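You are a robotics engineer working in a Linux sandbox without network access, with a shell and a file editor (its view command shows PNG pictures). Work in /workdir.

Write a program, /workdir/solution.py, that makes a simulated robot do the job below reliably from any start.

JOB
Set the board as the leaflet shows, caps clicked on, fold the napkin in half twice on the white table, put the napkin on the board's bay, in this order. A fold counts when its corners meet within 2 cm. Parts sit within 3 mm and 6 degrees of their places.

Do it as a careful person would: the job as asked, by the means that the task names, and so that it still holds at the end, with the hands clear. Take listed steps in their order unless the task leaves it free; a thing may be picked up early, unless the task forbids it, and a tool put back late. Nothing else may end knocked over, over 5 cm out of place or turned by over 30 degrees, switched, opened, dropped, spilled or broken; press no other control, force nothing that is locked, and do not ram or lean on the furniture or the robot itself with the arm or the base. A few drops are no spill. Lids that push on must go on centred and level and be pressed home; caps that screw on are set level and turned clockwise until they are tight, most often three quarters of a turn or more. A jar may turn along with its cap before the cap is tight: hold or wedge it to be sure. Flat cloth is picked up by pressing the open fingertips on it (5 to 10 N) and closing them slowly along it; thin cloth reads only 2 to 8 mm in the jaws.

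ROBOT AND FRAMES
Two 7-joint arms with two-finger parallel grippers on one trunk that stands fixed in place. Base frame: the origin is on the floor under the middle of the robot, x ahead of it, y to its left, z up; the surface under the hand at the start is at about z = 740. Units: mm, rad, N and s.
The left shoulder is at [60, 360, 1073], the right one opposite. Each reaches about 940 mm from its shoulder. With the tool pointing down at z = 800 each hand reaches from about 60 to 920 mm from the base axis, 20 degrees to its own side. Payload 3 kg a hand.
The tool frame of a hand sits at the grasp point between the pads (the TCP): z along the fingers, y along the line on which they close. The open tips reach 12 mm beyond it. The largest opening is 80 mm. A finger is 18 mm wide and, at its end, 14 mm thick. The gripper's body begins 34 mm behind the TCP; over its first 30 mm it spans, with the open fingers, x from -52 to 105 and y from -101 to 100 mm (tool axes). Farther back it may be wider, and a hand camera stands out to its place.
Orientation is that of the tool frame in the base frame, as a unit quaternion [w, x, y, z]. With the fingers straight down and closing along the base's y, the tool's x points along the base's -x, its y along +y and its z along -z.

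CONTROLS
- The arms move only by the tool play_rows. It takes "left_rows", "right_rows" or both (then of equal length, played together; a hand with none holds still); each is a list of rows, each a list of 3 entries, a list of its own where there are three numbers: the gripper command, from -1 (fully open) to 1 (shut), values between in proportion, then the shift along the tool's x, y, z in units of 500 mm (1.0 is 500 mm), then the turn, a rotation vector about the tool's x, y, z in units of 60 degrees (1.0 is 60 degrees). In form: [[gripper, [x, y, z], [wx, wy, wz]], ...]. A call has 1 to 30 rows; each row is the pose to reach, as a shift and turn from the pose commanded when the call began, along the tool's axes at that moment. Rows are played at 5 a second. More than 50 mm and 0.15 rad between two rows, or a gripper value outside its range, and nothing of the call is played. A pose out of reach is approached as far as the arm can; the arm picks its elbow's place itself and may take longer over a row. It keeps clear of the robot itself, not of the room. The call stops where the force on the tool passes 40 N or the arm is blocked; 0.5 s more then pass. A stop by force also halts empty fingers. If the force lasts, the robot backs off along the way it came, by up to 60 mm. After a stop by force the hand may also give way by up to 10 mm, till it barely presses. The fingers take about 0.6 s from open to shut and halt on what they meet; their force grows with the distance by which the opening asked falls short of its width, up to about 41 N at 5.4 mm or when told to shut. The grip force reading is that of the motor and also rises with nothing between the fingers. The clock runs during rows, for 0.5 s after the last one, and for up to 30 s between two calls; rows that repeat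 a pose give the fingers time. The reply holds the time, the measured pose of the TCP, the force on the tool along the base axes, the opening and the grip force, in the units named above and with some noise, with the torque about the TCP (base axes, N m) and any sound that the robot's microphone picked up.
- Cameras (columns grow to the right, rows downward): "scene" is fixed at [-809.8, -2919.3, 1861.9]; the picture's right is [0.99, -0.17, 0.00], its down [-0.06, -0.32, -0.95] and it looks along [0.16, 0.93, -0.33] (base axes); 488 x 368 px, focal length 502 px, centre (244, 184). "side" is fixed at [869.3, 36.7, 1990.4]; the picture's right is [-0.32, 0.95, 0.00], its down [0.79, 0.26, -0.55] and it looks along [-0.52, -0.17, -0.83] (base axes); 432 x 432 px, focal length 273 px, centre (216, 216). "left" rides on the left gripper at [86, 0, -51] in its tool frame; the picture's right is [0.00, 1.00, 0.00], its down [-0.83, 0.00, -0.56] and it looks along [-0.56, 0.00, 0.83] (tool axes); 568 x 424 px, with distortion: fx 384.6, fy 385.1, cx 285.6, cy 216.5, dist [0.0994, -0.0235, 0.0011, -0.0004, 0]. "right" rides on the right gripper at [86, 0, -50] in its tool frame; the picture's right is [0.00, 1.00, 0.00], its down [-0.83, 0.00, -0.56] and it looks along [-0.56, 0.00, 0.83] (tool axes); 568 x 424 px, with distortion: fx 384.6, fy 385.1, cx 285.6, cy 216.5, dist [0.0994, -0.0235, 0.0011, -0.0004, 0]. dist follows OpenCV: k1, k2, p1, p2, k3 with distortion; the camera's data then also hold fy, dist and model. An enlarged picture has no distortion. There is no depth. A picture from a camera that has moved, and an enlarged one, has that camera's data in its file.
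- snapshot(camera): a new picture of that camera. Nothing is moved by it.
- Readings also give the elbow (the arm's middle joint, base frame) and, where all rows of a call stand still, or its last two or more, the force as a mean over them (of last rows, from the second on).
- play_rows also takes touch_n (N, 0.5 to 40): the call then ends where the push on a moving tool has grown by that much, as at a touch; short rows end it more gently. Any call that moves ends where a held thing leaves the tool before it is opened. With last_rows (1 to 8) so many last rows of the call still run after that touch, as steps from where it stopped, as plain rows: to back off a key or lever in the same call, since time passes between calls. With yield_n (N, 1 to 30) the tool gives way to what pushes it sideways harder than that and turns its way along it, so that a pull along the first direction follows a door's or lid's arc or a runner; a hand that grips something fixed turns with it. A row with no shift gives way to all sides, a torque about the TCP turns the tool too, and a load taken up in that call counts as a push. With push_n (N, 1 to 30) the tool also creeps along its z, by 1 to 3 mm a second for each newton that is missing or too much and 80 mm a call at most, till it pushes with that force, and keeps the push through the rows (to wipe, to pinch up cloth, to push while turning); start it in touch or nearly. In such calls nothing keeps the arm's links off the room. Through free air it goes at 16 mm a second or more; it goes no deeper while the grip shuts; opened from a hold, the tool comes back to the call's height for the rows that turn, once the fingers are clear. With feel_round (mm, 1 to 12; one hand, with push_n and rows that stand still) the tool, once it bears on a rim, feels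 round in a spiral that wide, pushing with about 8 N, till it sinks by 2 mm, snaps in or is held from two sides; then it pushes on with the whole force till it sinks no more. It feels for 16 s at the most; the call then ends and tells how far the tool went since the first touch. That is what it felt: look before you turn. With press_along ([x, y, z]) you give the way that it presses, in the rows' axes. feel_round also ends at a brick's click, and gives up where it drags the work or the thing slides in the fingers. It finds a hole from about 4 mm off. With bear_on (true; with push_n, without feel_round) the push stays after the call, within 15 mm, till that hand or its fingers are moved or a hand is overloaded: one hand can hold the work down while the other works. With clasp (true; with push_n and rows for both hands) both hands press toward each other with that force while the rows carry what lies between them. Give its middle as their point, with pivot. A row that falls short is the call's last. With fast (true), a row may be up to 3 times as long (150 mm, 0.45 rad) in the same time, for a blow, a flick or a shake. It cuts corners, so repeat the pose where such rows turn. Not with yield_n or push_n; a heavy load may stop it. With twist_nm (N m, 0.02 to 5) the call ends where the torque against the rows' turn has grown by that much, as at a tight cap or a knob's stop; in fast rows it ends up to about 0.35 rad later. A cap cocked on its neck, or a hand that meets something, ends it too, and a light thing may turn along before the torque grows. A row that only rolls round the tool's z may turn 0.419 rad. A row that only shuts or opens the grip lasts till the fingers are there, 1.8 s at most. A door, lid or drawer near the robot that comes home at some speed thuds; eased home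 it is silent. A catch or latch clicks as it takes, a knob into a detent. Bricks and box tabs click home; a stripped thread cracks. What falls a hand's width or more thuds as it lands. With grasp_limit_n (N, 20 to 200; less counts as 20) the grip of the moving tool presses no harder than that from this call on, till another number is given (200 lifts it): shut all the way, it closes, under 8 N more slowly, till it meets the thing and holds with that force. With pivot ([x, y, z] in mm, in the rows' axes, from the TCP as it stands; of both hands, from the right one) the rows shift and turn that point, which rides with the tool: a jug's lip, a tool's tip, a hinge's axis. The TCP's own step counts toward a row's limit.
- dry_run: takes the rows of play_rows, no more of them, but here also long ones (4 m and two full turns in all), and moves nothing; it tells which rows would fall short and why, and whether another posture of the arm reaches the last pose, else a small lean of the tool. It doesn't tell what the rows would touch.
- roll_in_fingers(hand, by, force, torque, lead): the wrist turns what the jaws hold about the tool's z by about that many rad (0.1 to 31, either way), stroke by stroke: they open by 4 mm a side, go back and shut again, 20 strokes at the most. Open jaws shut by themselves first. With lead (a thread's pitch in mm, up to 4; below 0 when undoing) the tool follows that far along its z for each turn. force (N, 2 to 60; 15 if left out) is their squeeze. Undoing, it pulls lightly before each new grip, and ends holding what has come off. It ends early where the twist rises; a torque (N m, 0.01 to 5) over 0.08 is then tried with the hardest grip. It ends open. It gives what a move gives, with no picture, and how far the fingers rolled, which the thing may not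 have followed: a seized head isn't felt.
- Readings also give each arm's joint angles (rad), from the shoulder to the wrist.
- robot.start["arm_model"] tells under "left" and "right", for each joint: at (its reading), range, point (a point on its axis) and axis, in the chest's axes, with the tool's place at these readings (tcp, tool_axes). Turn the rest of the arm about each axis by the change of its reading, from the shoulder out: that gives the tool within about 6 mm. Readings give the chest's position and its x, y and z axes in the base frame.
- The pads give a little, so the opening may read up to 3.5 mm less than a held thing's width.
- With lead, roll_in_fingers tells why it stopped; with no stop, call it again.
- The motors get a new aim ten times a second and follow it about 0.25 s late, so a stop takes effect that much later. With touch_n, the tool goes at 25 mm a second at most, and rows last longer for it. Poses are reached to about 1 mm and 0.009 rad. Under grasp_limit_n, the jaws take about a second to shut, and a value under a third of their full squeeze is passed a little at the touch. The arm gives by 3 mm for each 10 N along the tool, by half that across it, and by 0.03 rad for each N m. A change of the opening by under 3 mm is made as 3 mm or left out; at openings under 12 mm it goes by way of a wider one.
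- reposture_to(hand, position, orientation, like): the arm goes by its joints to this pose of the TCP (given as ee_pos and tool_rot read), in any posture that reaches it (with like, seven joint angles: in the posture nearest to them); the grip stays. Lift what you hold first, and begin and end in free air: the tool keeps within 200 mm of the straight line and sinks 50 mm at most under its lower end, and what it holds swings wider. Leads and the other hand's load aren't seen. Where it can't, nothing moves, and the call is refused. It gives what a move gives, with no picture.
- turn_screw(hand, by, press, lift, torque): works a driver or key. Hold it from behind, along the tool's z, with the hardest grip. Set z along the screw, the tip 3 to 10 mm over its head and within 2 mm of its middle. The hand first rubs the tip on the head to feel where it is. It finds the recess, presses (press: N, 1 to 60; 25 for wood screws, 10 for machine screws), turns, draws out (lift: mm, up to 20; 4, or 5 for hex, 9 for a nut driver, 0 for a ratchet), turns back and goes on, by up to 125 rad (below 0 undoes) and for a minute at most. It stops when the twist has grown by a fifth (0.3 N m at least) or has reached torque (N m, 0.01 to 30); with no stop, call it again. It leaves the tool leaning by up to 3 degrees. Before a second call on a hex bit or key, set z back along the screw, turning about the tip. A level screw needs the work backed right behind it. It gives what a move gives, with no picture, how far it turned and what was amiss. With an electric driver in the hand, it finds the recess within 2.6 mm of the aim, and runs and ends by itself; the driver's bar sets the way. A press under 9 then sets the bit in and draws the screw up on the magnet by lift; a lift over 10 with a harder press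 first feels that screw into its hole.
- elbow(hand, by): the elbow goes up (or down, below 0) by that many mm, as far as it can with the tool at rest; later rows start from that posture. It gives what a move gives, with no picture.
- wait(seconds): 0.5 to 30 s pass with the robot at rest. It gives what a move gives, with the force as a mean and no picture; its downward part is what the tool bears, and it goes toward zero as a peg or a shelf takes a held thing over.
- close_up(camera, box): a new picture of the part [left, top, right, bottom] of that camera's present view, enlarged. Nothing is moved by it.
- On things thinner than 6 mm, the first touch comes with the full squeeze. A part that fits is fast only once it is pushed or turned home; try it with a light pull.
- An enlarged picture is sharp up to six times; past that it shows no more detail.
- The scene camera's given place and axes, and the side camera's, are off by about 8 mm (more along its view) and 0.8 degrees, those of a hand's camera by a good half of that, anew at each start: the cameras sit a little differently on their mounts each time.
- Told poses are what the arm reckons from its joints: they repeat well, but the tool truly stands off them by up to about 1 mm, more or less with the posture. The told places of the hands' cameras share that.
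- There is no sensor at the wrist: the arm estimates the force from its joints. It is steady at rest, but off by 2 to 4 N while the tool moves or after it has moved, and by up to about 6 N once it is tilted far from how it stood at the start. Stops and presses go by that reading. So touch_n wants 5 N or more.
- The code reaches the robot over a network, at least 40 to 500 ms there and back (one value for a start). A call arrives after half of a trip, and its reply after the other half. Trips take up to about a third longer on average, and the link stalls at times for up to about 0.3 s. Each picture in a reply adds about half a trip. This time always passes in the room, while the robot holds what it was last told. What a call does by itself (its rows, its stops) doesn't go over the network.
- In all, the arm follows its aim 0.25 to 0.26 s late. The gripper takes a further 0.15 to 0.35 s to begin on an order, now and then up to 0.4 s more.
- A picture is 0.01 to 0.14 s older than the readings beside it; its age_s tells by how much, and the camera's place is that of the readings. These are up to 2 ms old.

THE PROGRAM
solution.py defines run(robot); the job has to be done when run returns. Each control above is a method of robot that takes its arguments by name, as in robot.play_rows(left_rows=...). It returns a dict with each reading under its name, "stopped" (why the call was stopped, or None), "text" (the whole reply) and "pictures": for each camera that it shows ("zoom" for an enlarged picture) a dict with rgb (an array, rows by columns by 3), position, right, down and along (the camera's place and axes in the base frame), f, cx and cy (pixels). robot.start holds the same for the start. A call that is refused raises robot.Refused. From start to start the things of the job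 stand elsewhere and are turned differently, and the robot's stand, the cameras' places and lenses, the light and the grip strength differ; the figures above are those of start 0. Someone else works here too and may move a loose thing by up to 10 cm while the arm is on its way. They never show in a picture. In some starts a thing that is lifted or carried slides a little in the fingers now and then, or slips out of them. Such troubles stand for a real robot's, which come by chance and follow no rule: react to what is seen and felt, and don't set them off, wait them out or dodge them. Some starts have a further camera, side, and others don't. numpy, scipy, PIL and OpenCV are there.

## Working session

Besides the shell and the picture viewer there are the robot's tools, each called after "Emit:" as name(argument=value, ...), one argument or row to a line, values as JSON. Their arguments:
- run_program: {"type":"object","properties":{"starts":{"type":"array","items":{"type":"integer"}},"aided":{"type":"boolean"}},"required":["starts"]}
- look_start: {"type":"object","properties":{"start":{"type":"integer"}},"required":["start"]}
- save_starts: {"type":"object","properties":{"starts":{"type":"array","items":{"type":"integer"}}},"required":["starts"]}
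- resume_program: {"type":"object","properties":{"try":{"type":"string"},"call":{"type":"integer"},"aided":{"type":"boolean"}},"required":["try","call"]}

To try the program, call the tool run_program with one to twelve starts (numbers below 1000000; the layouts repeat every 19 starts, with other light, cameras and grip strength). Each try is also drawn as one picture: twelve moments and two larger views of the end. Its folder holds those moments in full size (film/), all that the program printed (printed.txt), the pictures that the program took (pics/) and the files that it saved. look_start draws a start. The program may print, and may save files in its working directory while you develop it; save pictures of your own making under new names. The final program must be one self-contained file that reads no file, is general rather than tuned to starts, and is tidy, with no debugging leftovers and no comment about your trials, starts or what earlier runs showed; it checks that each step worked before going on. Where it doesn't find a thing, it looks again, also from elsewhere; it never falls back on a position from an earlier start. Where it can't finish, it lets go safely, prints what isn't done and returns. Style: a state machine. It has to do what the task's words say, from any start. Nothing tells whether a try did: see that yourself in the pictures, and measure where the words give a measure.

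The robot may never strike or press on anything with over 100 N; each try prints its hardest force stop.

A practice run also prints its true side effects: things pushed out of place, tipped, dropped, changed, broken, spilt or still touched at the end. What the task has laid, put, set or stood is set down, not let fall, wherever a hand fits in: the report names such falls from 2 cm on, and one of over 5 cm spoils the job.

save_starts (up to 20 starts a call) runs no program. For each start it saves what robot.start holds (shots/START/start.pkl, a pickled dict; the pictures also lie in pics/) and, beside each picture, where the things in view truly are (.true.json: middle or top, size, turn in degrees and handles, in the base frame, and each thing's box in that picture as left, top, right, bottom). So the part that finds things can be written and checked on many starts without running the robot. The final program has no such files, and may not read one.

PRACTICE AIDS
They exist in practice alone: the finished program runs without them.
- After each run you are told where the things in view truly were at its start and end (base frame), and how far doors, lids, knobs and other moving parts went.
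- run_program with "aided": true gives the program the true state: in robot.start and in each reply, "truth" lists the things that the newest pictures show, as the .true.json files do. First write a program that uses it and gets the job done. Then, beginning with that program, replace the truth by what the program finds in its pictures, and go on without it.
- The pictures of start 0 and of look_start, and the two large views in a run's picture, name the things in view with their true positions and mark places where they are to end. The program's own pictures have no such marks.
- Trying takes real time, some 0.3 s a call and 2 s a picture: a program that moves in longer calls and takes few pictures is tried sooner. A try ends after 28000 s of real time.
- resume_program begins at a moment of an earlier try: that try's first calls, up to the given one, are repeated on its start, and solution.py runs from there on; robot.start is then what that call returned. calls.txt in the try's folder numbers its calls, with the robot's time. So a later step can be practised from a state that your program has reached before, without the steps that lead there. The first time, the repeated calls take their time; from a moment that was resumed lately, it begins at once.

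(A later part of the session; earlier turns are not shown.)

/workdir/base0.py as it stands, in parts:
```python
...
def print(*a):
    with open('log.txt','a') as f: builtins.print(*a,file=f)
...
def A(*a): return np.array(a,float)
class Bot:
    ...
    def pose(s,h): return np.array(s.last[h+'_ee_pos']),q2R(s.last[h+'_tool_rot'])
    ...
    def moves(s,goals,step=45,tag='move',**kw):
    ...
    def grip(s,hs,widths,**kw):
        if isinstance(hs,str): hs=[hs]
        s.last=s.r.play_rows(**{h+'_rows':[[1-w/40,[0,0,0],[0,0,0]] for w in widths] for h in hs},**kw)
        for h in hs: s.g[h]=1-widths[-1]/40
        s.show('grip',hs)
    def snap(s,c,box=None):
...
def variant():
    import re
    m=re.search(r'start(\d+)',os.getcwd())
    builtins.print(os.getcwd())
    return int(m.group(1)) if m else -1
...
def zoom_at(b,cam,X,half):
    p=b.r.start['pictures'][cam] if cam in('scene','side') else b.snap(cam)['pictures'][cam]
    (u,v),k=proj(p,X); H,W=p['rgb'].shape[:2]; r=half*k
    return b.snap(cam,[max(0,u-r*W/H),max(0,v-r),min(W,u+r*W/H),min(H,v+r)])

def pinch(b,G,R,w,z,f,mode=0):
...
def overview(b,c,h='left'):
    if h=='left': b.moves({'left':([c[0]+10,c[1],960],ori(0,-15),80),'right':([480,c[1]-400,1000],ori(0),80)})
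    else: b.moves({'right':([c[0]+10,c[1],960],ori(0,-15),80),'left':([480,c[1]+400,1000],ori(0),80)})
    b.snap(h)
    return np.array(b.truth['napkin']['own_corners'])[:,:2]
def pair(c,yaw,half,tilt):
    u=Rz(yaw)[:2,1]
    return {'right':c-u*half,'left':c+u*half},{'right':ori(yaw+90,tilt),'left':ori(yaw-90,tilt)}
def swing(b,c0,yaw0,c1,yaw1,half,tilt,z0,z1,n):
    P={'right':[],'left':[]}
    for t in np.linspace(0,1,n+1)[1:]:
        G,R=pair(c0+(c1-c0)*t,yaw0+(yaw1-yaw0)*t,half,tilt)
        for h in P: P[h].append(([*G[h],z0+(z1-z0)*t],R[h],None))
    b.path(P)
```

View /workdir/v/a.png

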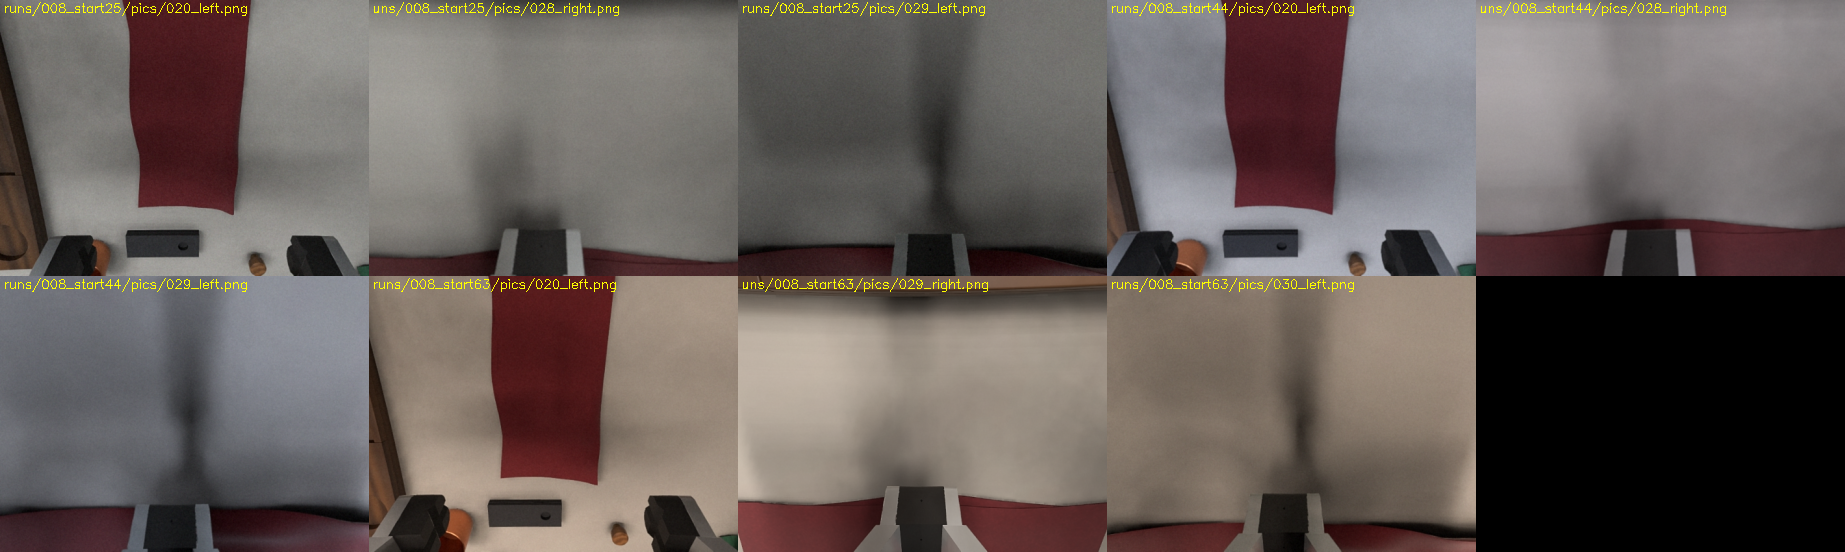

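```bash
cd /workdir && ls && cat base0.py && cat dev.py && cat mont.py
```

```text
all_truth.txt
base0.py
dev.py
mont.py
pics
runs
shots
solution.py
start0
v
import numpy as np, cv2, pickle, time, os, builtins
def print(*a):
    with open('log.txt','a') as f: builtins.print(*a,file=f)
from scipy.spatial.transform import Rotation as Rot
np.set_printoptions(suppress=True,precision=1,linewidth=200)
DOWN=np.array([[-1.,0,0],[0,1,0],[0,0,-1]])
def q2R(q): return Rot.from_quat([q[1],q[2],q[3],q[0]]).as_matrix()
def Rz(a): return Rot.from_euler('z',a,degrees=True).as_matrix()
def Ry(a): return Rot.from_euler('y',a,degrees=True).as_matrix()
def Rx(a): return Rot.from_euler('x',a,degrees=True).as_matrix()
def ori(yaw=0,tilt=0,roll=0): return Rz(yaw)@Ry(-tilt)@Rx(roll)@DOWN
def A(*a): return np.array(a,float)
class Bot:
    def __init__(s,robot):
        s.r=robot; s.last=robot.start; s.n=0; s.t0=time.time()
        if 'left_ee_pos' not in s.last: s.last=robot.wait(seconds=0.5)
        s.g={h:(1 if s.last[h+'_grip_width']<10 else 1-s.last[h+'_grip_width']/40) for h in('left','right')}
    def pose(s,h): return np.array(s.last[h+'_ee_pos']),q2R(s.last[h+'_tool_rot'])
    def show(s,tag,hs):
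        o=s.last
        print(tag,'t=%.1f real=%.0f'%(o['time'],time.time()-s.t0),o['stopped'],*[f"{h} p={o[h+'_ee_pos']} F={o[h+'_contact_force']} w={o[h+'_grip_width']} gf={o[h+'_gripper_force']}" for h in hs])
        std=('time','left_','right_','chest','right joints','left joints')
        for l in o['text'].split('\n'):
            if not l.startswith(std+('stopped','stops so')): print('     >',l)
    def path(s,paths,tag='path',**kw):
        """paths: hand -> list of (p,R,grip or None)"""
        n=len(next(iter(paths.values())))
        for a in range(0,n,30):
            args={}
            for h,pl in paths.items():
                p0,R0=s.pose(h); rows=[]
                for p,R,g in pl[a:a+30]:
                    if g is not None: s.g[h]=float(g)
                    rows.append([s.g[h],list(R0.T@(np.array(p)-p0)/500),list(Rot.from_matrix(R0.T@R).as_rotvec()/np.radians(60))])
                args[h+'_rows']=rows
            s.last=s.r.play_rows(**args,**kw)
            s.show(tag,paths)
            if s.last['stopped']: break
        return s.last
    def moves(s,goals,step=45,tag='move',**kw):
        n=1; seg={}
        for h,g in goals.items():
            p,R=g[:2]; p0,R0=s.pose(h)
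            if R is None: R=R0
            w=Rot.from_matrix(R0.T@R).as_rotvec(); d=np.array(p,float)-p0
            n=int(max(n,np.ceil(np.linalg.norm(d)/step),np.ceil(np.linalg.norm(w)/0.14)))
            seg[h]=p0,R0,d,w,(1-g[2]/40 if len(g)>2 else None)
        return s.path({h:[(p0+d*k/n,R0@Rot.from_rotvec(w*k/n).as_matrix(),g) for k in range(1,n+1)] for h,(p0,R0,d,w,g) in seg.items()},tag,**kw)
    def move(s,h,p,R=None,w=None,**kw):
        return s.moves({h:(p,R) if w is None else (p,R,w)},**kw)
    def grip(s,hs,widths,**kw):
        if isinstance(hs,str): hs=[hs]
        s.last=s.r.play_rows(**{h+'_rows':[[1-w/40,[0,0,0],[0,0,0]] for w in widths] for h in hs},**kw)
        for h in hs: s.g[h]=1-widths[-1]/40
        s.show('grip',hs)
    def snap(s,c,box=None):
        o=s.r.snapshot(camera=c) if box is None else s.r.close_up(camera=c,box=[int(v) for v in box])
        s.n+=1
        o['state']={k:v for k,v in s.last.items() if k not in('pictures','truth','text')}
        o['cam']=c
        pickle.dump(o,open('snap%03d.pkl'%s.n,'wb'))
        s.truth={t['name']:t for t in o.get('truth',[])}
        if 'napkin' in s.truth: print('   snap',s.n,c,np.array(s.truth['napkin']['own_corners']).astype(int).tolist(),s.truth['napkin']['top_z'],s.truth['napkin']['lies_open'])
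        return o

def corners(t):
    C=np.array(t['own_corners'])[:,:2]
    c=C.mean(0)
    return [C[np.argmax((C-c)@d)] for d in([-1,-1],[-1,1],[1,-1],[1,1])]
def variant():
    import re
    m=re.search(r'start(\d+)',os.getcwd())
    builtins.print(os.getcwd())
    return int(m.group(1)) if m else -1
def proj(p,X):
    d=np.array(X,float)-p['position']; z=d@p['along']
    return np.array([p['cx']+p['f']*(d@p['right'])/z,p['cy']+p['f']*(d@p['down'])/z]),p['f']/z
def zoom_at(b,cam,X,half):
    p=b.r.start['pictures'][cam] if cam in('scene','side') else b.snap(cam)['pictures'][cam]
    (u,v),k=proj(p,X); H,W=p['rgb'].shape[:2]; r=half*k
    return b.snap(cam,[max(0,u-r*W/H),max(0,v-r),min(W,u+r*W/H),min(H,v+r)])

def pinch(b,G,R,w,z,f,mode=0):
    H=list(G)
    b.moves({h:([*G[h],800],R[h],w) for h in H})
    b.moves({h:([*G[h],z+6],R[h],w) for h in H},step=20)
    b.moves({h:([*G[h],z],R[h],w) for h in H},step=3)
    b.grip(H,[w]*4,push_n=f)
    if mode==0: b.grip(H,list(np.linspace(w,14,6))+[0],push_n=f)
    else: b.grip(H,[0,0],push_n=f,grasp_limit_n=40)
    for h in H: b.snap(h)
def overview(b,c,h='left'):
    if h=='left': b.moves({'left':([c[0]+10,c[1],960],ori(0,-15),80),'right':([480,c[1]-400,1000],ori(0),80)})
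    else: b.moves({'right':([c[0]+10,c[1],960],ori(0,-15),80),'left':([480,c[1]+400,1000],ori(0),80)})
    b.snap(h)
    return np.array(b.truth['napkin']['own_corners'])[:,:2]
def pair(c,yaw,half,tilt):
    u=Rz(yaw)[:2,1]
    return {'right':c-u*half,'left':c+u*half},{'right':ori(yaw+90,tilt),'left':ori(yaw-90,tilt)}
def swing(b,c0,yaw0,c1,yaw1,half,tilt,z0,z1,n):
    P={'right':[],'left':[]}
    for t in np.linspace(0,1,n+1)[1:]:
        G,R=pair(c0+(c1-c0)*t,yaw0+(yaw1-yaw0)*t,half,tilt)
        for h in P: P[h].append(([*G[h],z0+(z1-z0)*t],R[h],None))
    b.path(P)
import numpy as np, cv2, pickle, glob, json
from scipy.spatial.transform import Rotation as Rot
np.set_printoptions(suppress=True,precision=2,linewidth=200)
def q2R(q): return Rot.from_quat([q[1],q[2],q[3],q[0]]).as_matrix()
def load(run,n):
    o=pickle.load(open(f'runs/{run}/snap{n:03d}.pkl','rb')); p=list(o['pictures'].values())[0]
    return o,p
def project(p,X):
    d=np.asarray(X,float)-p['position']; z=d@p['along']; x=d@p['right']/z; y=d@p['down']/z
    if 'dist' in p:
        k1,k2,p1,p2,k3=p['dist']; r2=x*x+y*y; k=1+k1*r2+k2*r2**2+k3*r2**3
        x,y=x*k+2*p1*x*y+p2*(r2+2*x*x),y*k+p1*(r2+2*y*y)+2*p2*x*y
    return np.stack([p['cx']+p['f']*x,p['cy']+p.get('fy',p['f'])*y],-1)
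def plane(p,o,a,b,ra,rb,res,grid=10,gain=1.0):
    """picture rectified onto the plane o+s*a+t*b; s to the right, t up"""
    s=np.arange(ra[0],ra[1],res); t=np.arange(rb[1],rb[0],-res)
    X=np.array(o,float)+s[None,:,None]*np.array(a,float)+t[:,None,None]*np.array(b,float)
    uv=project(p,X).astype(np.float32)
    im=cv2.remap(p['rgb'][...,::-1].copy(),uv[...,0],uv[...,1],cv2.INTER_CUBIC)
    im=np.clip(im*gain,0,255).astype(np.uint8)
    if grid:
        for g in range(int(np.ceil(ra[0]/grid))*grid,int(ra[1]),grid):
            c=int(round((g-ra[0])/res)); im[::4,c]=(0,255,255); cv2.putText(im,str(g),(c+1,10),0,0.33,(0,255,0),1)
        for g in range(int(np.ceil(rb[0]/grid))*grid+grid,int(rb[1]),grid):
            r=int(round((rb[1]-g)/res)); im[r,::4]=(0,255,255); cv2.putText(im,str(g),(0,r-1),0,0.33,(0,255,0),1)
    return im
import sys,cv2,numpy as np
def mont(files,out,cols=3,scale=1.0,label=True):
    ims=[cv2.imread(f) if isinstance(f,str) else f for f in files]
    ims=[cv2.resize(i,None,fx=scale,fy=scale,interpolation=cv2.INTER_CUBIC if scale>1 else cv2.INTER_AREA) for i in ims]
    h=max(i.shape[0] for i in ims); w=max(i.shape[1] for i in ims)
    rows=(len(ims)+cols-1)//cols
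    M=np.zeros((rows*h,cols*w,3),np.uint8)
    for k,i in enumerate(ims):
        i=i.copy()
        if label and isinstance(files[k],str): cv2.putText(i,files[k][-34:],(3,12),cv2.FONT_HERSHEY_SIMPLEX,0.42,(0,255,255),1)
        M[k//cols*h:k//cols*h+i.shape[0],k%cols*w:k%cols*w+i.shape[1]]=i
    cv2.imwrite(out,M)
if __name__=='__main__':
    mont(sys.argv[4:],sys.argv[1],int(sys.argv[2]),float(sys.argv[3]))
```

```bash
cd /workdir && diff <(cat base0.py) solution.py | head -150; ls runs; cat all_truth.txt | head -80
```

```text
105a106,144
> def run(robot):
>     b=Bot(robot)
>     T={t['name']:t for t in robot.start['truth']}
>     v=variant()//19
>     nr,nl,fr,fl=corners(T['napkin'])
>     ex=(fr+fl-nr-nl); ex/=np.linalg.norm(ex); yaw=np.degrees(np.arctan2(ex[1],ex[0]))
>     c=(nr+nl+fr+fl)/4
>     B=np.array(T['martini board']['centre'][:2])
>     w,f,mode,w2,f2,ins,tilt={1:(52,10,0,50,14,14,-12),2:(52,10,1,50,14,14,-12),3:(56,14,1,50,18,12,-15)}[v]
>     half=130-14
>     G,R=pair(c,yaw,half,0)
>     pinch(b,G,R,w,753,f,mode)
>     hang=131-w/2; top=752+hang+22
>     swing(b,c,yaw,c,yaw,half,0,753,top,11)
>     end=B+A(-40,300+45); st=end-A(0,1.35*hang)
>     swing(b,c,yaw,st,90,half,0,top,top,20)
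>     swing(b,st,90,end,90,half,0,top,758,18)
>     H=['right','left']
>     b.grip(H,[30,80,80])
>     swing(b,end,90,end,90,half,0,758,850,4)
>     swing(b,end,90,end-A(0,45),0,half+30,0,850,900,14)
>     C=overview(b,end-A(0,45))
>     m=C.mean(0)+A(0,63)
>     far=C[np.argsort(C[:,0])[2:]].mean(0); near=C[np.argsort(C[:,0])[:2]].mean(0)
>     yaw=np.degrees(np.arctan2(*(far-near)[::-1]))
>     half=63-ins
>     G,R=pair(m,yaw,half+60,tilt); b.moves({h:([*G[h],850],R[h],w2) for h in H})
>     G,R=pair(m,yaw,half,tilt)
>     pinch(b,G,R,w2,755,f2,mode)
>     hang=131-w2/2; top=752+hang+22
>     swing(b,m,yaw,m,yaw,half,tilt,755,top,11)
>     zoom_at(b,'scene',[*m,820],150)
>     end=m-A(45,0); st=end+A(1.35*hang,0)
>     swing(b,m,yaw,st,0,half,tilt,top,top,8)
>     swing(b,st,0,end,0,half,tilt,top,762,18)
>     b.snap('left')
>     b.grip(H,[30,80,80])
>     swing(b,end,0,end,0,half,tilt,762,850,4)
>     overview(b,m)
002_start0
003_start6
004_start5
004_start6
005_start25
005_start44
005_start6
005_start63
006_start25
006_start44
006_start63
007_start25
008_start25
008_start44
008_start63
== start 0 ['scene', 'right', 'left', 'side'] [656.0, 165.9, 1018.6] [592.2, -335.5, 996.5] [0.001, -0.001, 1.0, 0.0] [0.0, 0.001, 1.0, 0.0] [-0.1, 0.1, 1072.7]
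    atomiser cap [721.0, -190.0, 752.0] [21.0, 21.0, 24.0] -12.0
    board's bay [450.0, -160.0, 753.0] [192.0, 188.0] -90.0
    carafe stopper [765.0, 179.0, 752.0] [22.0, 22.0, 24.0] 30.0
    copper cup [652.0, -3.0, 761.0] [56.0, 56.0, 42.0] 176.0
    leaflet [927.0, -136.0, 873.0] [420.0, 193.0, 265.0] -91.0
    lemon bitters bottle [525.0, -495.0, 792.0] [45.0, 45.0, 104.0] 12.0
    martini board [515.0, -160.0, 751.0] [210.0, 335.0, 22.0] -90.0
    napkin [478.0, 105.0, 740.0] [[345.0, 241.0, 741.0], [341.0, -19.0, 742.0], [604.0, -26.0, 741.0], [608.0, 234.0, 741.0]] None
    olive dish [451.0, -311.0, 753.0] [48.0, 48.0, 27.0] 174.0
    orange bitters bottle [690.0, -495.0, 792.0] [45.0, 45.0, 104.0] 0.0
    plum bitters bottle [607.0, -495.0, 792.0] [45.0, 45.0, 104.0] 12.0
    small carafe [777.0, -339.0, 784.0] [41.0, 41.0, 88.0] -33.0
    small holder [660.0, 104.0, 746.0] [100.0, 36.0, 12.0] -90.0
    small martini glass [675.0, 222.0, 796.0] [58.0, 55.0, 112.0] 63.0
    vermouth atomiser [384.0, -330.0, 778.0] [21.0, 21.0, 77.0] -99.0
    white table [675.0, 410.0, 740.0] [1590.0, 730.0] 90.0
== start 1 ['scene', 'right', 'left', 'side'] [521.6, 275.1, 1009.8] [512.4, -257.8, 999.4] [0.0, 0.001, 1.0, 0.0] [0.0, 0.0, 1.0, 0.0] [0.1, 0.1, 1073.2]
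    atomiser cap [604.0, 43.0, 753.0] [21.0, 21.0, 24.0] -51.0
    board's bay [500.0, -110.0, 753.0] [192.0, 188.0] -90.0
    carafe stopper [772.0, 239.0, 752.0] [22.0, 22.0, 24.0] 61.0
    copper cup [762.0, 52.0, 761.0] [56.0, 56.0, 42.0] 104.0
    lemon bitters bottle [575.0, -445.0, 792.0] [45.0, 45.0, 104.0] 12.0
    martini board [565.0, -110.0, 751.0] [210.0, 335.0, 22.0] -90.0
    napkin [528.0, 155.0, 740.0] [[395.0, 291.0, 741.0], [391.0, 31.0, 742.0], [654.0, 24.0, 741.0], [658.0, 284.0, 741.0]] None
    olive dish [568.0, -259.0, 753.0] [48.0, 48.0, 27.0] -177.0
    orange bitters bottle [740.0, -445.0, 792.0] [45.0, 45.0, 104.0] 0.0
    orange dasher [514.0, -470.0, 772.0] [22.0, 22.0, 52.0] 90.0
    plum bitters bottle [657.0, -445.0, 792.0] [45.0, 45.0, 104.0] 12.0
    small carafe [774.0, -191.0, 784.0] [41.0, 41.0, 88.0] -75.0
    small holder [710.0, 154.0, 746.0] [100.0, 36.0, 12.0] -90.0
    small martini glass [709.0, 278.0, 796.0] [58.0, 55.0, 112.0] 79.0
    vermouth atomiser [781.0, -255.0, 778.0] [21.0, 21.0, 77.0] -109.0
    white table [725.0, 460.0, 740.0] [1590.0, 730.0] 90.0
== start 2 ['scene', 'right', 'left', 'side'] [409.6, 592.5, 1011.0] [530.3, -328.3, 1047.4] [0.0, 0.0, 1.0, 0.0] [0.0, -0.002, 1.0, -0.001] [0.1, 0.1, 1073.0]
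    atomiser cap [632.0, -71.0, 752.0] [21.0, 21.0, 24.0] -122.0
    board's bay [500.0, -210.0, 753.0] [192.0, 188.0] -90.0
    carafe stopper [762.0, -199.0, 752.0] [22.0, 22.0, 24.0] -86.0
    copper cup [778.0, -26.0, 761.0] [56.0, 56.0, 42.0] 86.0
    green t-shirt [554.0, 551.0, 753.0] [[427.0, 807.0, 764.0], [409.0, 324.0, 755.0], [769.0, 331.0, 757.0], [755.0, 748.0, 766.0]] None
    lemon bitters bottle [575.0, -545.0, 792.0] [45.0, 45.0, 104.0] 12.0
    martini board [565.0, -210.0, 751.0] [210.0, 335.0, 22.0] -90.0
    napkin [508.0, 108.0, 740.0] [[364.0, -6.0, 742.0], [625.0, -30.0, 741.0], [645.0, 229.0, 741.0], [383.0, 253.0, 741.0]] None
    olive dish [707.0, -414.0, 753.0] [48.0, 48.0, 27.0] -30.0
    orange bitters bottle [740.0, -545.0, 792.0] [45.0, 45.0, 104.0] 0.0
    orange dasher [514.0, -570.0, 772.0] [22.0, 22.0, 52.0] 90.0
    plum bitters bottle [657.0, -545.0, 792.0] [45.0, 45.0, 104.0] 12.0
    small carafe [775.0, -313.0, 784.0] [41.0, 41.0, 88.0] -162.0
    small martini glass [785.0, 134.0, 796.0] [58.0, 55.0, 112.0] -175.0
    vermouth atomiser [626.0, -387.0, 778.0] [21.0, 21.0, 77.0] -37.0
    white table [725.0, 360.0, 740.0] [1590.0, 730.0] 90.0
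== start 3 ['scene', 'right', 'left', 'side'] [583.5, 231.0, 981.5] [561.9, -182.9, 1076.0] [0.0, 0.0, 1.0, 0.0] [0.0, 0.0, 1.0, 0.0] [0.0, -0.1, 1073.0]
    atomiser cap [866.0, -131.0, 752.0] [21.0, 21.0, 24.0] -118.0
    blue dust cap [562.0, -420.0, 757.0] [16.0, 16.0, 23.0] 90.0
    board's bay [600.0, -60.0, 753.0] [192.0, 188.0] -90.0
    carafe stopper [716.0, 207.0, 753.0] [22.0, 22.0, 24.0] -82.0
    copper cup [835.0, 103.0, 761.0] [56.0, 56.0, 42.0] 161.0
    lemon bitters bottle [675.0, -395.0, 792.0] [45.0, 45.0, 104.0] 12.0
    martini board [665.0, -60.0, 751.0] [210.0, 335.0, 22.0] -90.0
    napkin [628.0, 205.0, 740.0] [[495.0, 341.0, 741.0], [491.0, 81.0, 742.0], [754.0, 74.0, 741.0], [758.0, 334.0, 741.0]] None
    olive dish [632.0, -213.0, 753.0] [48.0, 48.0, 27.0] -172.0
    orange dasher [614.0, -420.0, 772.0] [22.0, 22.0, 52.0] 90.0
    plum bitters bottle [757.0, -395.0, 792.0] [45.0, 45.0, 104.0] 12.0
    small carafe [847.0, -214.0, 784.0] [41.0, 41.0, 88.0] 24.0
    small holder [810.0, 204.0, 746.0] [100.0, 36.0, 12.0] -90.0
    small martini glass [855.0, 405.0, 796.0] [58.0, 55.0, 112.0] -81.0
    vermouth atomiser [541.0, -228.0, 778.0] [21.0, 21.0, 77.0] -148.0
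    white table [825.0, 510.0, 740.0] [1590.0, 730.0] 90.0
== start 4 ['scene', 'right', 'left', 'side'] [607.4, 239.0, 1083.6] [617.4, -295.2, 1007.5] [0.0, 0.0, 1.0, 0.0] [0.0, -0.001, 1.0, 0.0] [0.1, -0.1, 1073.0]
    atomiser cap [617.0, 114.0, 753.0] [21.0, 21.0, 24.0] -172.0
    board's bay [550.0, -110.0, 753.0] [192.0, 188.0] -90.0
    carafe stopper [669.0, 131.0, 753.0] [22.0, 22.0, 24.0] -117.0
    copper cup [833.0, 134.0, 761.0] [56.0, 56.0, 42.0] 65.0
    lemon bitters bottle [625.0, -445.0, 792.0] [45.0, 45.0, 104.0] 12.0
    martini board [615.0, -110.0, 751.0] [210.0, 335.0, 22.0] -90.0
    napkin [578.0, 155.0, 740.0] [[445.0, 291.0, 741.0], [441.0, 31.0, 742.0], [704.0, 24.0, 741.0], [708.0, 284.0, 741.0]] None
    olive dish [677.0, -332.0, 753.0] [48.0, 48.0, 27.0] -16.0
    orange bitters bottle [790.0, -445.0, 792.0] [45.0, 45.0, 104.0] 0.0
    orange dasher [564.0, -470.0, 772.0] [22.0, 22.0, 52.0] 90.0
    plum bitters bottle [707.0, -445.0, 792.0] [45.0, 45.0, 104.0] 12.0
```

```bash
cd /workdir && python3 mont.py v/s0.png 2 1.3 start0/pics/000_scene.png start0/pics/000_side.png start0/pics/000_left.png start0/pics/000_right.png; ls runs/002_start0 runs/002_start0/pics runs/003_start6 runs/005_start6; cat runs/008_start25/calls.txt
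```

```text
runs/002_start0:
calls.txt
film
film.png
pics
printed.txt
snap01.pkl
snap02.pkl
solution.py

runs/002_start0/pics:
000_left.json
000_left.png
000_right.json
000_right.png
000_scene.json
000_scene.png
000_side.json
000_side.png
002_right.json
002_right.png
003_zoom.json
003_zoom.png
004_zoom.json
004_zoom.png
005_zoom.json
005_zoom.png
006_zoom.json
006_zoom.png
008_right.json
008_right.png
009_zoom.json
009_zoom.png
010_zoom.json
010_zoom.png
011_zoom.json
011_zoom.png
012_zoom.json
012_zoom.png
013_zoom.json
013_zoom.png
014_zoom.json
014_zoom.png

runs/003_start6:
calls.txt
film
film.png
pics
printed.txt
snap001.pkl
snap002.pkl
snap003.pkl
snap004.pkl
snap005.pkl
snap006.pkl
snap007.pkl
snap008.pkl
snap009.pkl
snap010.pkl
snap011.pkl
snap012.pkl
solution.py

runs/005_start6:
calls.txt
film
film.png
log.txt
pics
printed.txt
snap001.pkl
snap002.pkl
snap003.pkl
snap004.pkl
snap005.pkl
snap006.pkl
snap007.pkl
snap008.pkl
snap009.pkl
snap010.pkl
snap011.pkl
snap012.pkl
snap013.pkl
snap014.pkl
snap015.pkl
snap016.pkl
snap017.pkl
snap018.pkl
snap019.pkl
snap020.pkl
snap021.pkl
solution.py
1 3.8 s play_rows
2 5.7 s play_rows
3 7.0 s play_rows
4 8.5 s play_rows
5 15.8 s play_rows
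6 15.9 s snapshot
7 16.2 s snapshot
8 19.1 s play_rows
9 23.7 s play_rows
10 28.0 s play_rows
11 30.4 s play_rows
12 31.9 s play_rows
13 35.3 s play_rows
14 39.1 s play_rows
15 39.2 s snapshot
16 43.1 s play_rows
17 44.0 s play_rows
18 45.0 s play_rows
19 46.0 s play_rows
20 47.4 s play_rows
21 49.9 s play_rows
22 50.0 s snapshot
23 50.2 s snapshot
```

View /workdir/v/s0.png

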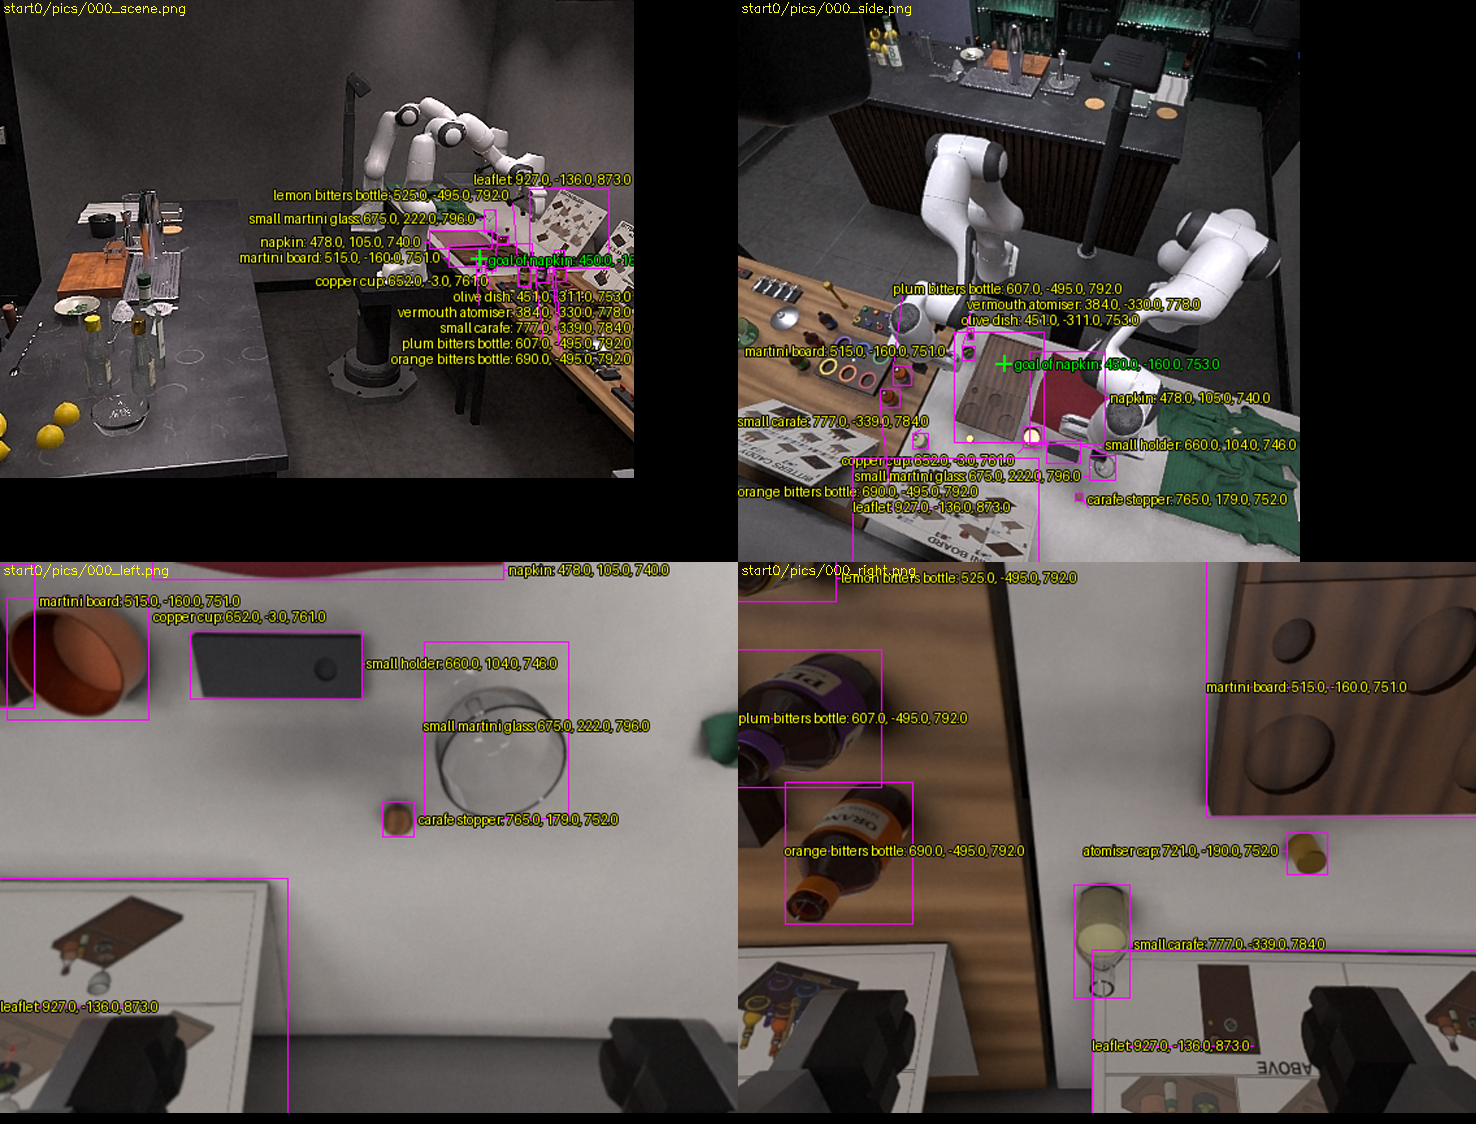

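```bash
cd /workdir && cat base0.py > solution.py && cat >> solution.py <<'EOF'
def dry(b,goals):
    args={}
    for h,(p,R) in goals.items():
        p0,R0=b.pose(h)
        args[h+'_rows']=[[b.g[h],list(R0.T@(np.array(p)-p0)/500),list(Rot.from_matrix(R0.T@R).as_rotvec()/np.radians(60))]]
    return b.r.dry_run(**args)
def run(robot):
  try:
    b=Bot(robot)
    H=['right','left']
    v=variant()//19
    b.snap('left')
    C=np.array(b.truth['napkin']['own_corners'])[:,:2]
    m=C.mean(0)+A(0,63)
    far=C[np.argsort(C[:,0])[2:]].mean(0); near=C[np.argsort(C[:,0])[:2]].mean(0)
    yaw=np.degrees(np.arctan2(*(far-near)[::-1]))
    w2,f2,ins,tilt,mode={1:(50,14,14,12,1),2:(50,14,12,15,1),3:(50,18,12,15,1)}[v]
    half=63-ins
    G,R=pair(m,yaw,half+80,tilt); b.moves({h:([*G[h],850],R[h],w2) for h in H})
    for t in (0,6,9,12,15,20):
        for hf in (60,52,45):
            G,R=pair(m,yaw,hf,t)
            o=dry(b,{h:([*G[h],800],R[h]) for h in H}); print(t,hf,o['text'].replace('\n',' | ')[:300])
    G,R=pair(m,yaw,half,tilt)
    pinch(b,G,R,w2,755,f2,mode)
    hang=131-w2/2; top=752+hang+22
    swing(b,m,yaw,m,yaw,half,tilt,755,top,11)
    zoom_at(b,'scene',[*m,820],150)
    end=m-A(45,0); st=end+A(1.35*hang,0)
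    swing(b,m,yaw,st,0,half,tilt,top,top,8)
    swing(b,st,0,end,0,half,tilt,top,762,18)
    b.snap('left')
    b.grip(H,[30,80,80])
    swing(b,end,0,end,0,half,tilt,762,850,4)
    overview(b,m)
  except Exception as e:
    import traceback; print(traceback.format_exc()[-800:])
EOF
```

```text
(no output)
```

Emit:
resume_program(
  try="runs/008_start25",
  call=15,
  aided=true,
)

```text
start 25: the program ran to its end; ended at 61 s after 28 calls; force stops 0; side effects: mb napkin is still touched; picture: runs/009_start25/film.png
truly, at the start (base frame, mm): small martini glass middle [814.0, 233.0, 796.0], turned 113.0 degrees; copper cup middle [731.0, -47.0, 761.0], turned 79.0 degrees; olive dish middle [473.0, -387.0, 753.0], turned 62.0 degrees; vermouth atomiser middle [561.0, -405.0, 778.0], turned 94.0 degrees; small carafe middle [713.0, -374.0, 784.0], turned -126.0 degrees; carafe stopper middle [737.0, 184.0, 752.0], turned 158.0 degrees; atomiser cap middle [798.0, 13.0, 752.0], turned -44.0 degrees; napkin middle [521.0, 95.0, 740.0], its own corners [[396.0, 239.0, 741.0], [377.0, -20.0, 742.0], [639.0, -42.0, 741.0], [658.0, 217.0, 741.0]], 100% lying open; white table top [725.0, 360.0, 740.0], turned 90.0 degrees; board's bay top [500.0, -210.0, 753.0], turned -90.0 degrees; small holder middle [710.0, 54.0, 746.0], turned -90.0 degrees; martini board middle [565.0, -210.0, 751.0], turned -90.0 degrees; lemon bitters bottle middle [575.0, -545.0, 792.0], turned 12.0 degrees; plum bitters bottle middle [657.0, -545.0, 792.0], turned 12.0 degrees; orange dasher middle [514.0, -570.0, 772.0], turned 90.0 degrees; orange bitters bottle middle [740.0, -545.0, 792.0], turned 0.0 degrees
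truly, at the end (base frame, mm): small martini glass middle [814.0, 233.0, 796.0], turned 113.0 degrees; copper cup middle [731.0, -47.0, 761.0], turned 79.0 degrees; olive dish middle [473.0, -387.0, 753.0], turned 62.0 degrees; vermouth atomiser middle [561.0, -405.0, 778.0], turned 94.0 degrees; small carafe middle [713.0, -374.0, 784.0], turned -126.0 degrees; napkin middle [527.0, 86.0, 809.0], its own corners [[501.0, 26.0, 747.0], [575.0, 27.0, 765.0], [555.0, 41.0, 745.0], [515.0, 34.0, 741.0]], 11% lying open; white table top [725.0, 360.0, 740.0], turned 90.0 degrees; board's bay top [500.0, -210.0, 753.0], turned -90.0 degrees; small holder middle [710.0, 54.0, 746.0], turned -90.0 degrees; martini board middle [565.0, -210.0, 751.0], turned -90.0 degrees; green t-shirt middle [554.0, 551.0, 753.0], its own corners (two of the hem, then the upper outer ends) [[749.0, 326.0, 742.0], [749.0, 746.0, 741.0], [429.0, 805.0, 752.0], [444.0, 318.0, 776.0]], the middle of its top edge [417.0, 561.0, 743.0], 45% lying open
/workdir/runs/009_start25
```

```bash
cd /workdir && cat runs/009_start25/log.txt | cut -c1-420
```

```text
   snap 1 left [[395, 20, 742], [654, 22, 743], [655, 32, 741], [396, 28, 741]] 755.0 0.54
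move t=43.4 real=4 None right p=[526.3, -42.2, 849.6] F=[-0.4, 0.5, -2.3] w=49.9 gf=0.1 left p=[522.8, 216.2, 850.0] F=[1.6, 0.1, -0.7] w=49.7 gf=0.1
0 60 every row is in reach
0 52 every row is in reach
0 45 left hand would fall short: row 1 (row 1: the arm would meet the other arm; short by 14.0 mm and 0.035 rad; another posture of the arm reaches the last pose)
6 60 every row is in reach
6 52 every row is in reach
6 45 every row is in reach
9 60 every row is in reach
9 52 every row is in reach
9 45 every row is in reach
12 60 every row is in reach
12 52 every row is in reach
12 45 every row is in reach
15 60 every row is in reach
15 52 every row is in reach
15 45 every row is in reach
20 60 every row is in reach
20 52 every row is in reach
20 45 every row is in reach
move t=48.0 real=13 None right p=[524.9, 39.6, 800.7] F=[1.3, 0.3, -2.2] w=49.9 gf=0.1 left p=[524.6, 138.3, 800.1] F=[1.5, 0.1, -0.7] w=49.7 gf=0.0
move t=49.2 real=16 None right p=[525.6, 39.6, 761.9] F=[-0.3, -0.2, -2.2] w=49.9 gf=0.2 left p=[524.4, 137.8, 760.9] F=[0.4, -1.0, -0.5] w=49.7 gf=0.0
move t=50.5 real=20 None right p=[525.8, 39.7, 755.4] F=[0.2, 1.7, 2.7] w=49.9 gf=0.1 left p=[524.4, 137.8, 755.3] F=[0.6, -0.6, 1.2] w=49.7 gf=0.0
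grip t=51.9 real=27 None right p=[526.8, 41.0, 755.3] F=[-1.8, -2.6, 15.2] w=50.1 gf=0.2 left p=[525.0, 136.8, 755.0] F=[-1.3, 0.9, 12.7] w=49.7 gf=0.7
grip t=57.8 real=57 None right p=[527.3, 42.0, 755.3] F=[0.8, 1.0, 14.5] w=5.3 gf=6.6 left p=[525.7, 135.6, 755.0] F=[0.5, -0.1, 14.2] w=3.2 gf=12.8
   snap 2 right [[418, 21, 742], [633, 23, 743], [638, 34, 741], [418, 28, 741]] 765.0 0.44
   snap 3 left [[418, 21, 742], [633, 23, 743], [638, 34, 741], [418, 28, 741]] 765.0 0.44
path t=61.1 real=70 None right p=[523.9, 38.9, 871.1] F=[1.4, 0.9, -0.7] w=2.3 gf=33.2 left p=[523.1, 138.3, 873.1] F=[0.5, -0.5, -3.4] w=3.0 gf=11.7
Traceback (most recent call last):
  File "solution.py", line 133, in run
    zoom_at(b,'scene',[*m,820],150)
    ~~~~~~~^^^^^^^^^^^^^^^^^^^^^^^^
  File "solution.py", line 79, in zoom_at
    p=b.r.start['pictures'][cam] if cam in('scene','side') else b.snap(cam)['pictures'][cam]
      ~~~~~~~~~~~~~~~~~~~~~^^^^^
KeyError: 'scene'
```

```bash
cd /workdir && python3 - <<'EOF'
s=open('base0.py').read()
s=s.replace("p=b.r.start['pictures'][cam] if cam in('scene','side') else b.snap(cam)['pictures'][cam]","p=b.snap(cam)['pictures'][cam]")
open('base0.py','w').write(s)
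s=open('solution.py').read()
s=s.replace("p=b.r.start['pictures'][cam] if cam in('scene','side') else b.snap(cam)['pictures'][cam]","p=b.snap(cam)['pictures'][cam]")
a=s.index("    for t in (0,6,9"); e=s.index("    G,R=pair(m,yaw,half,tilt)\n    pinch")
s=s[:a]+s[e:]
s=s.replace("{1:(50,14,14,12,1),2:(50,14,12,15,1),3:(50,18,12,15,1)}","{1:(50,14,14,8,1),2:(50,14,12,8,1),3:(50,18,12,6,1)}")
open('solution.py','w').write(s)
EOF
```

```text
(no output)
```

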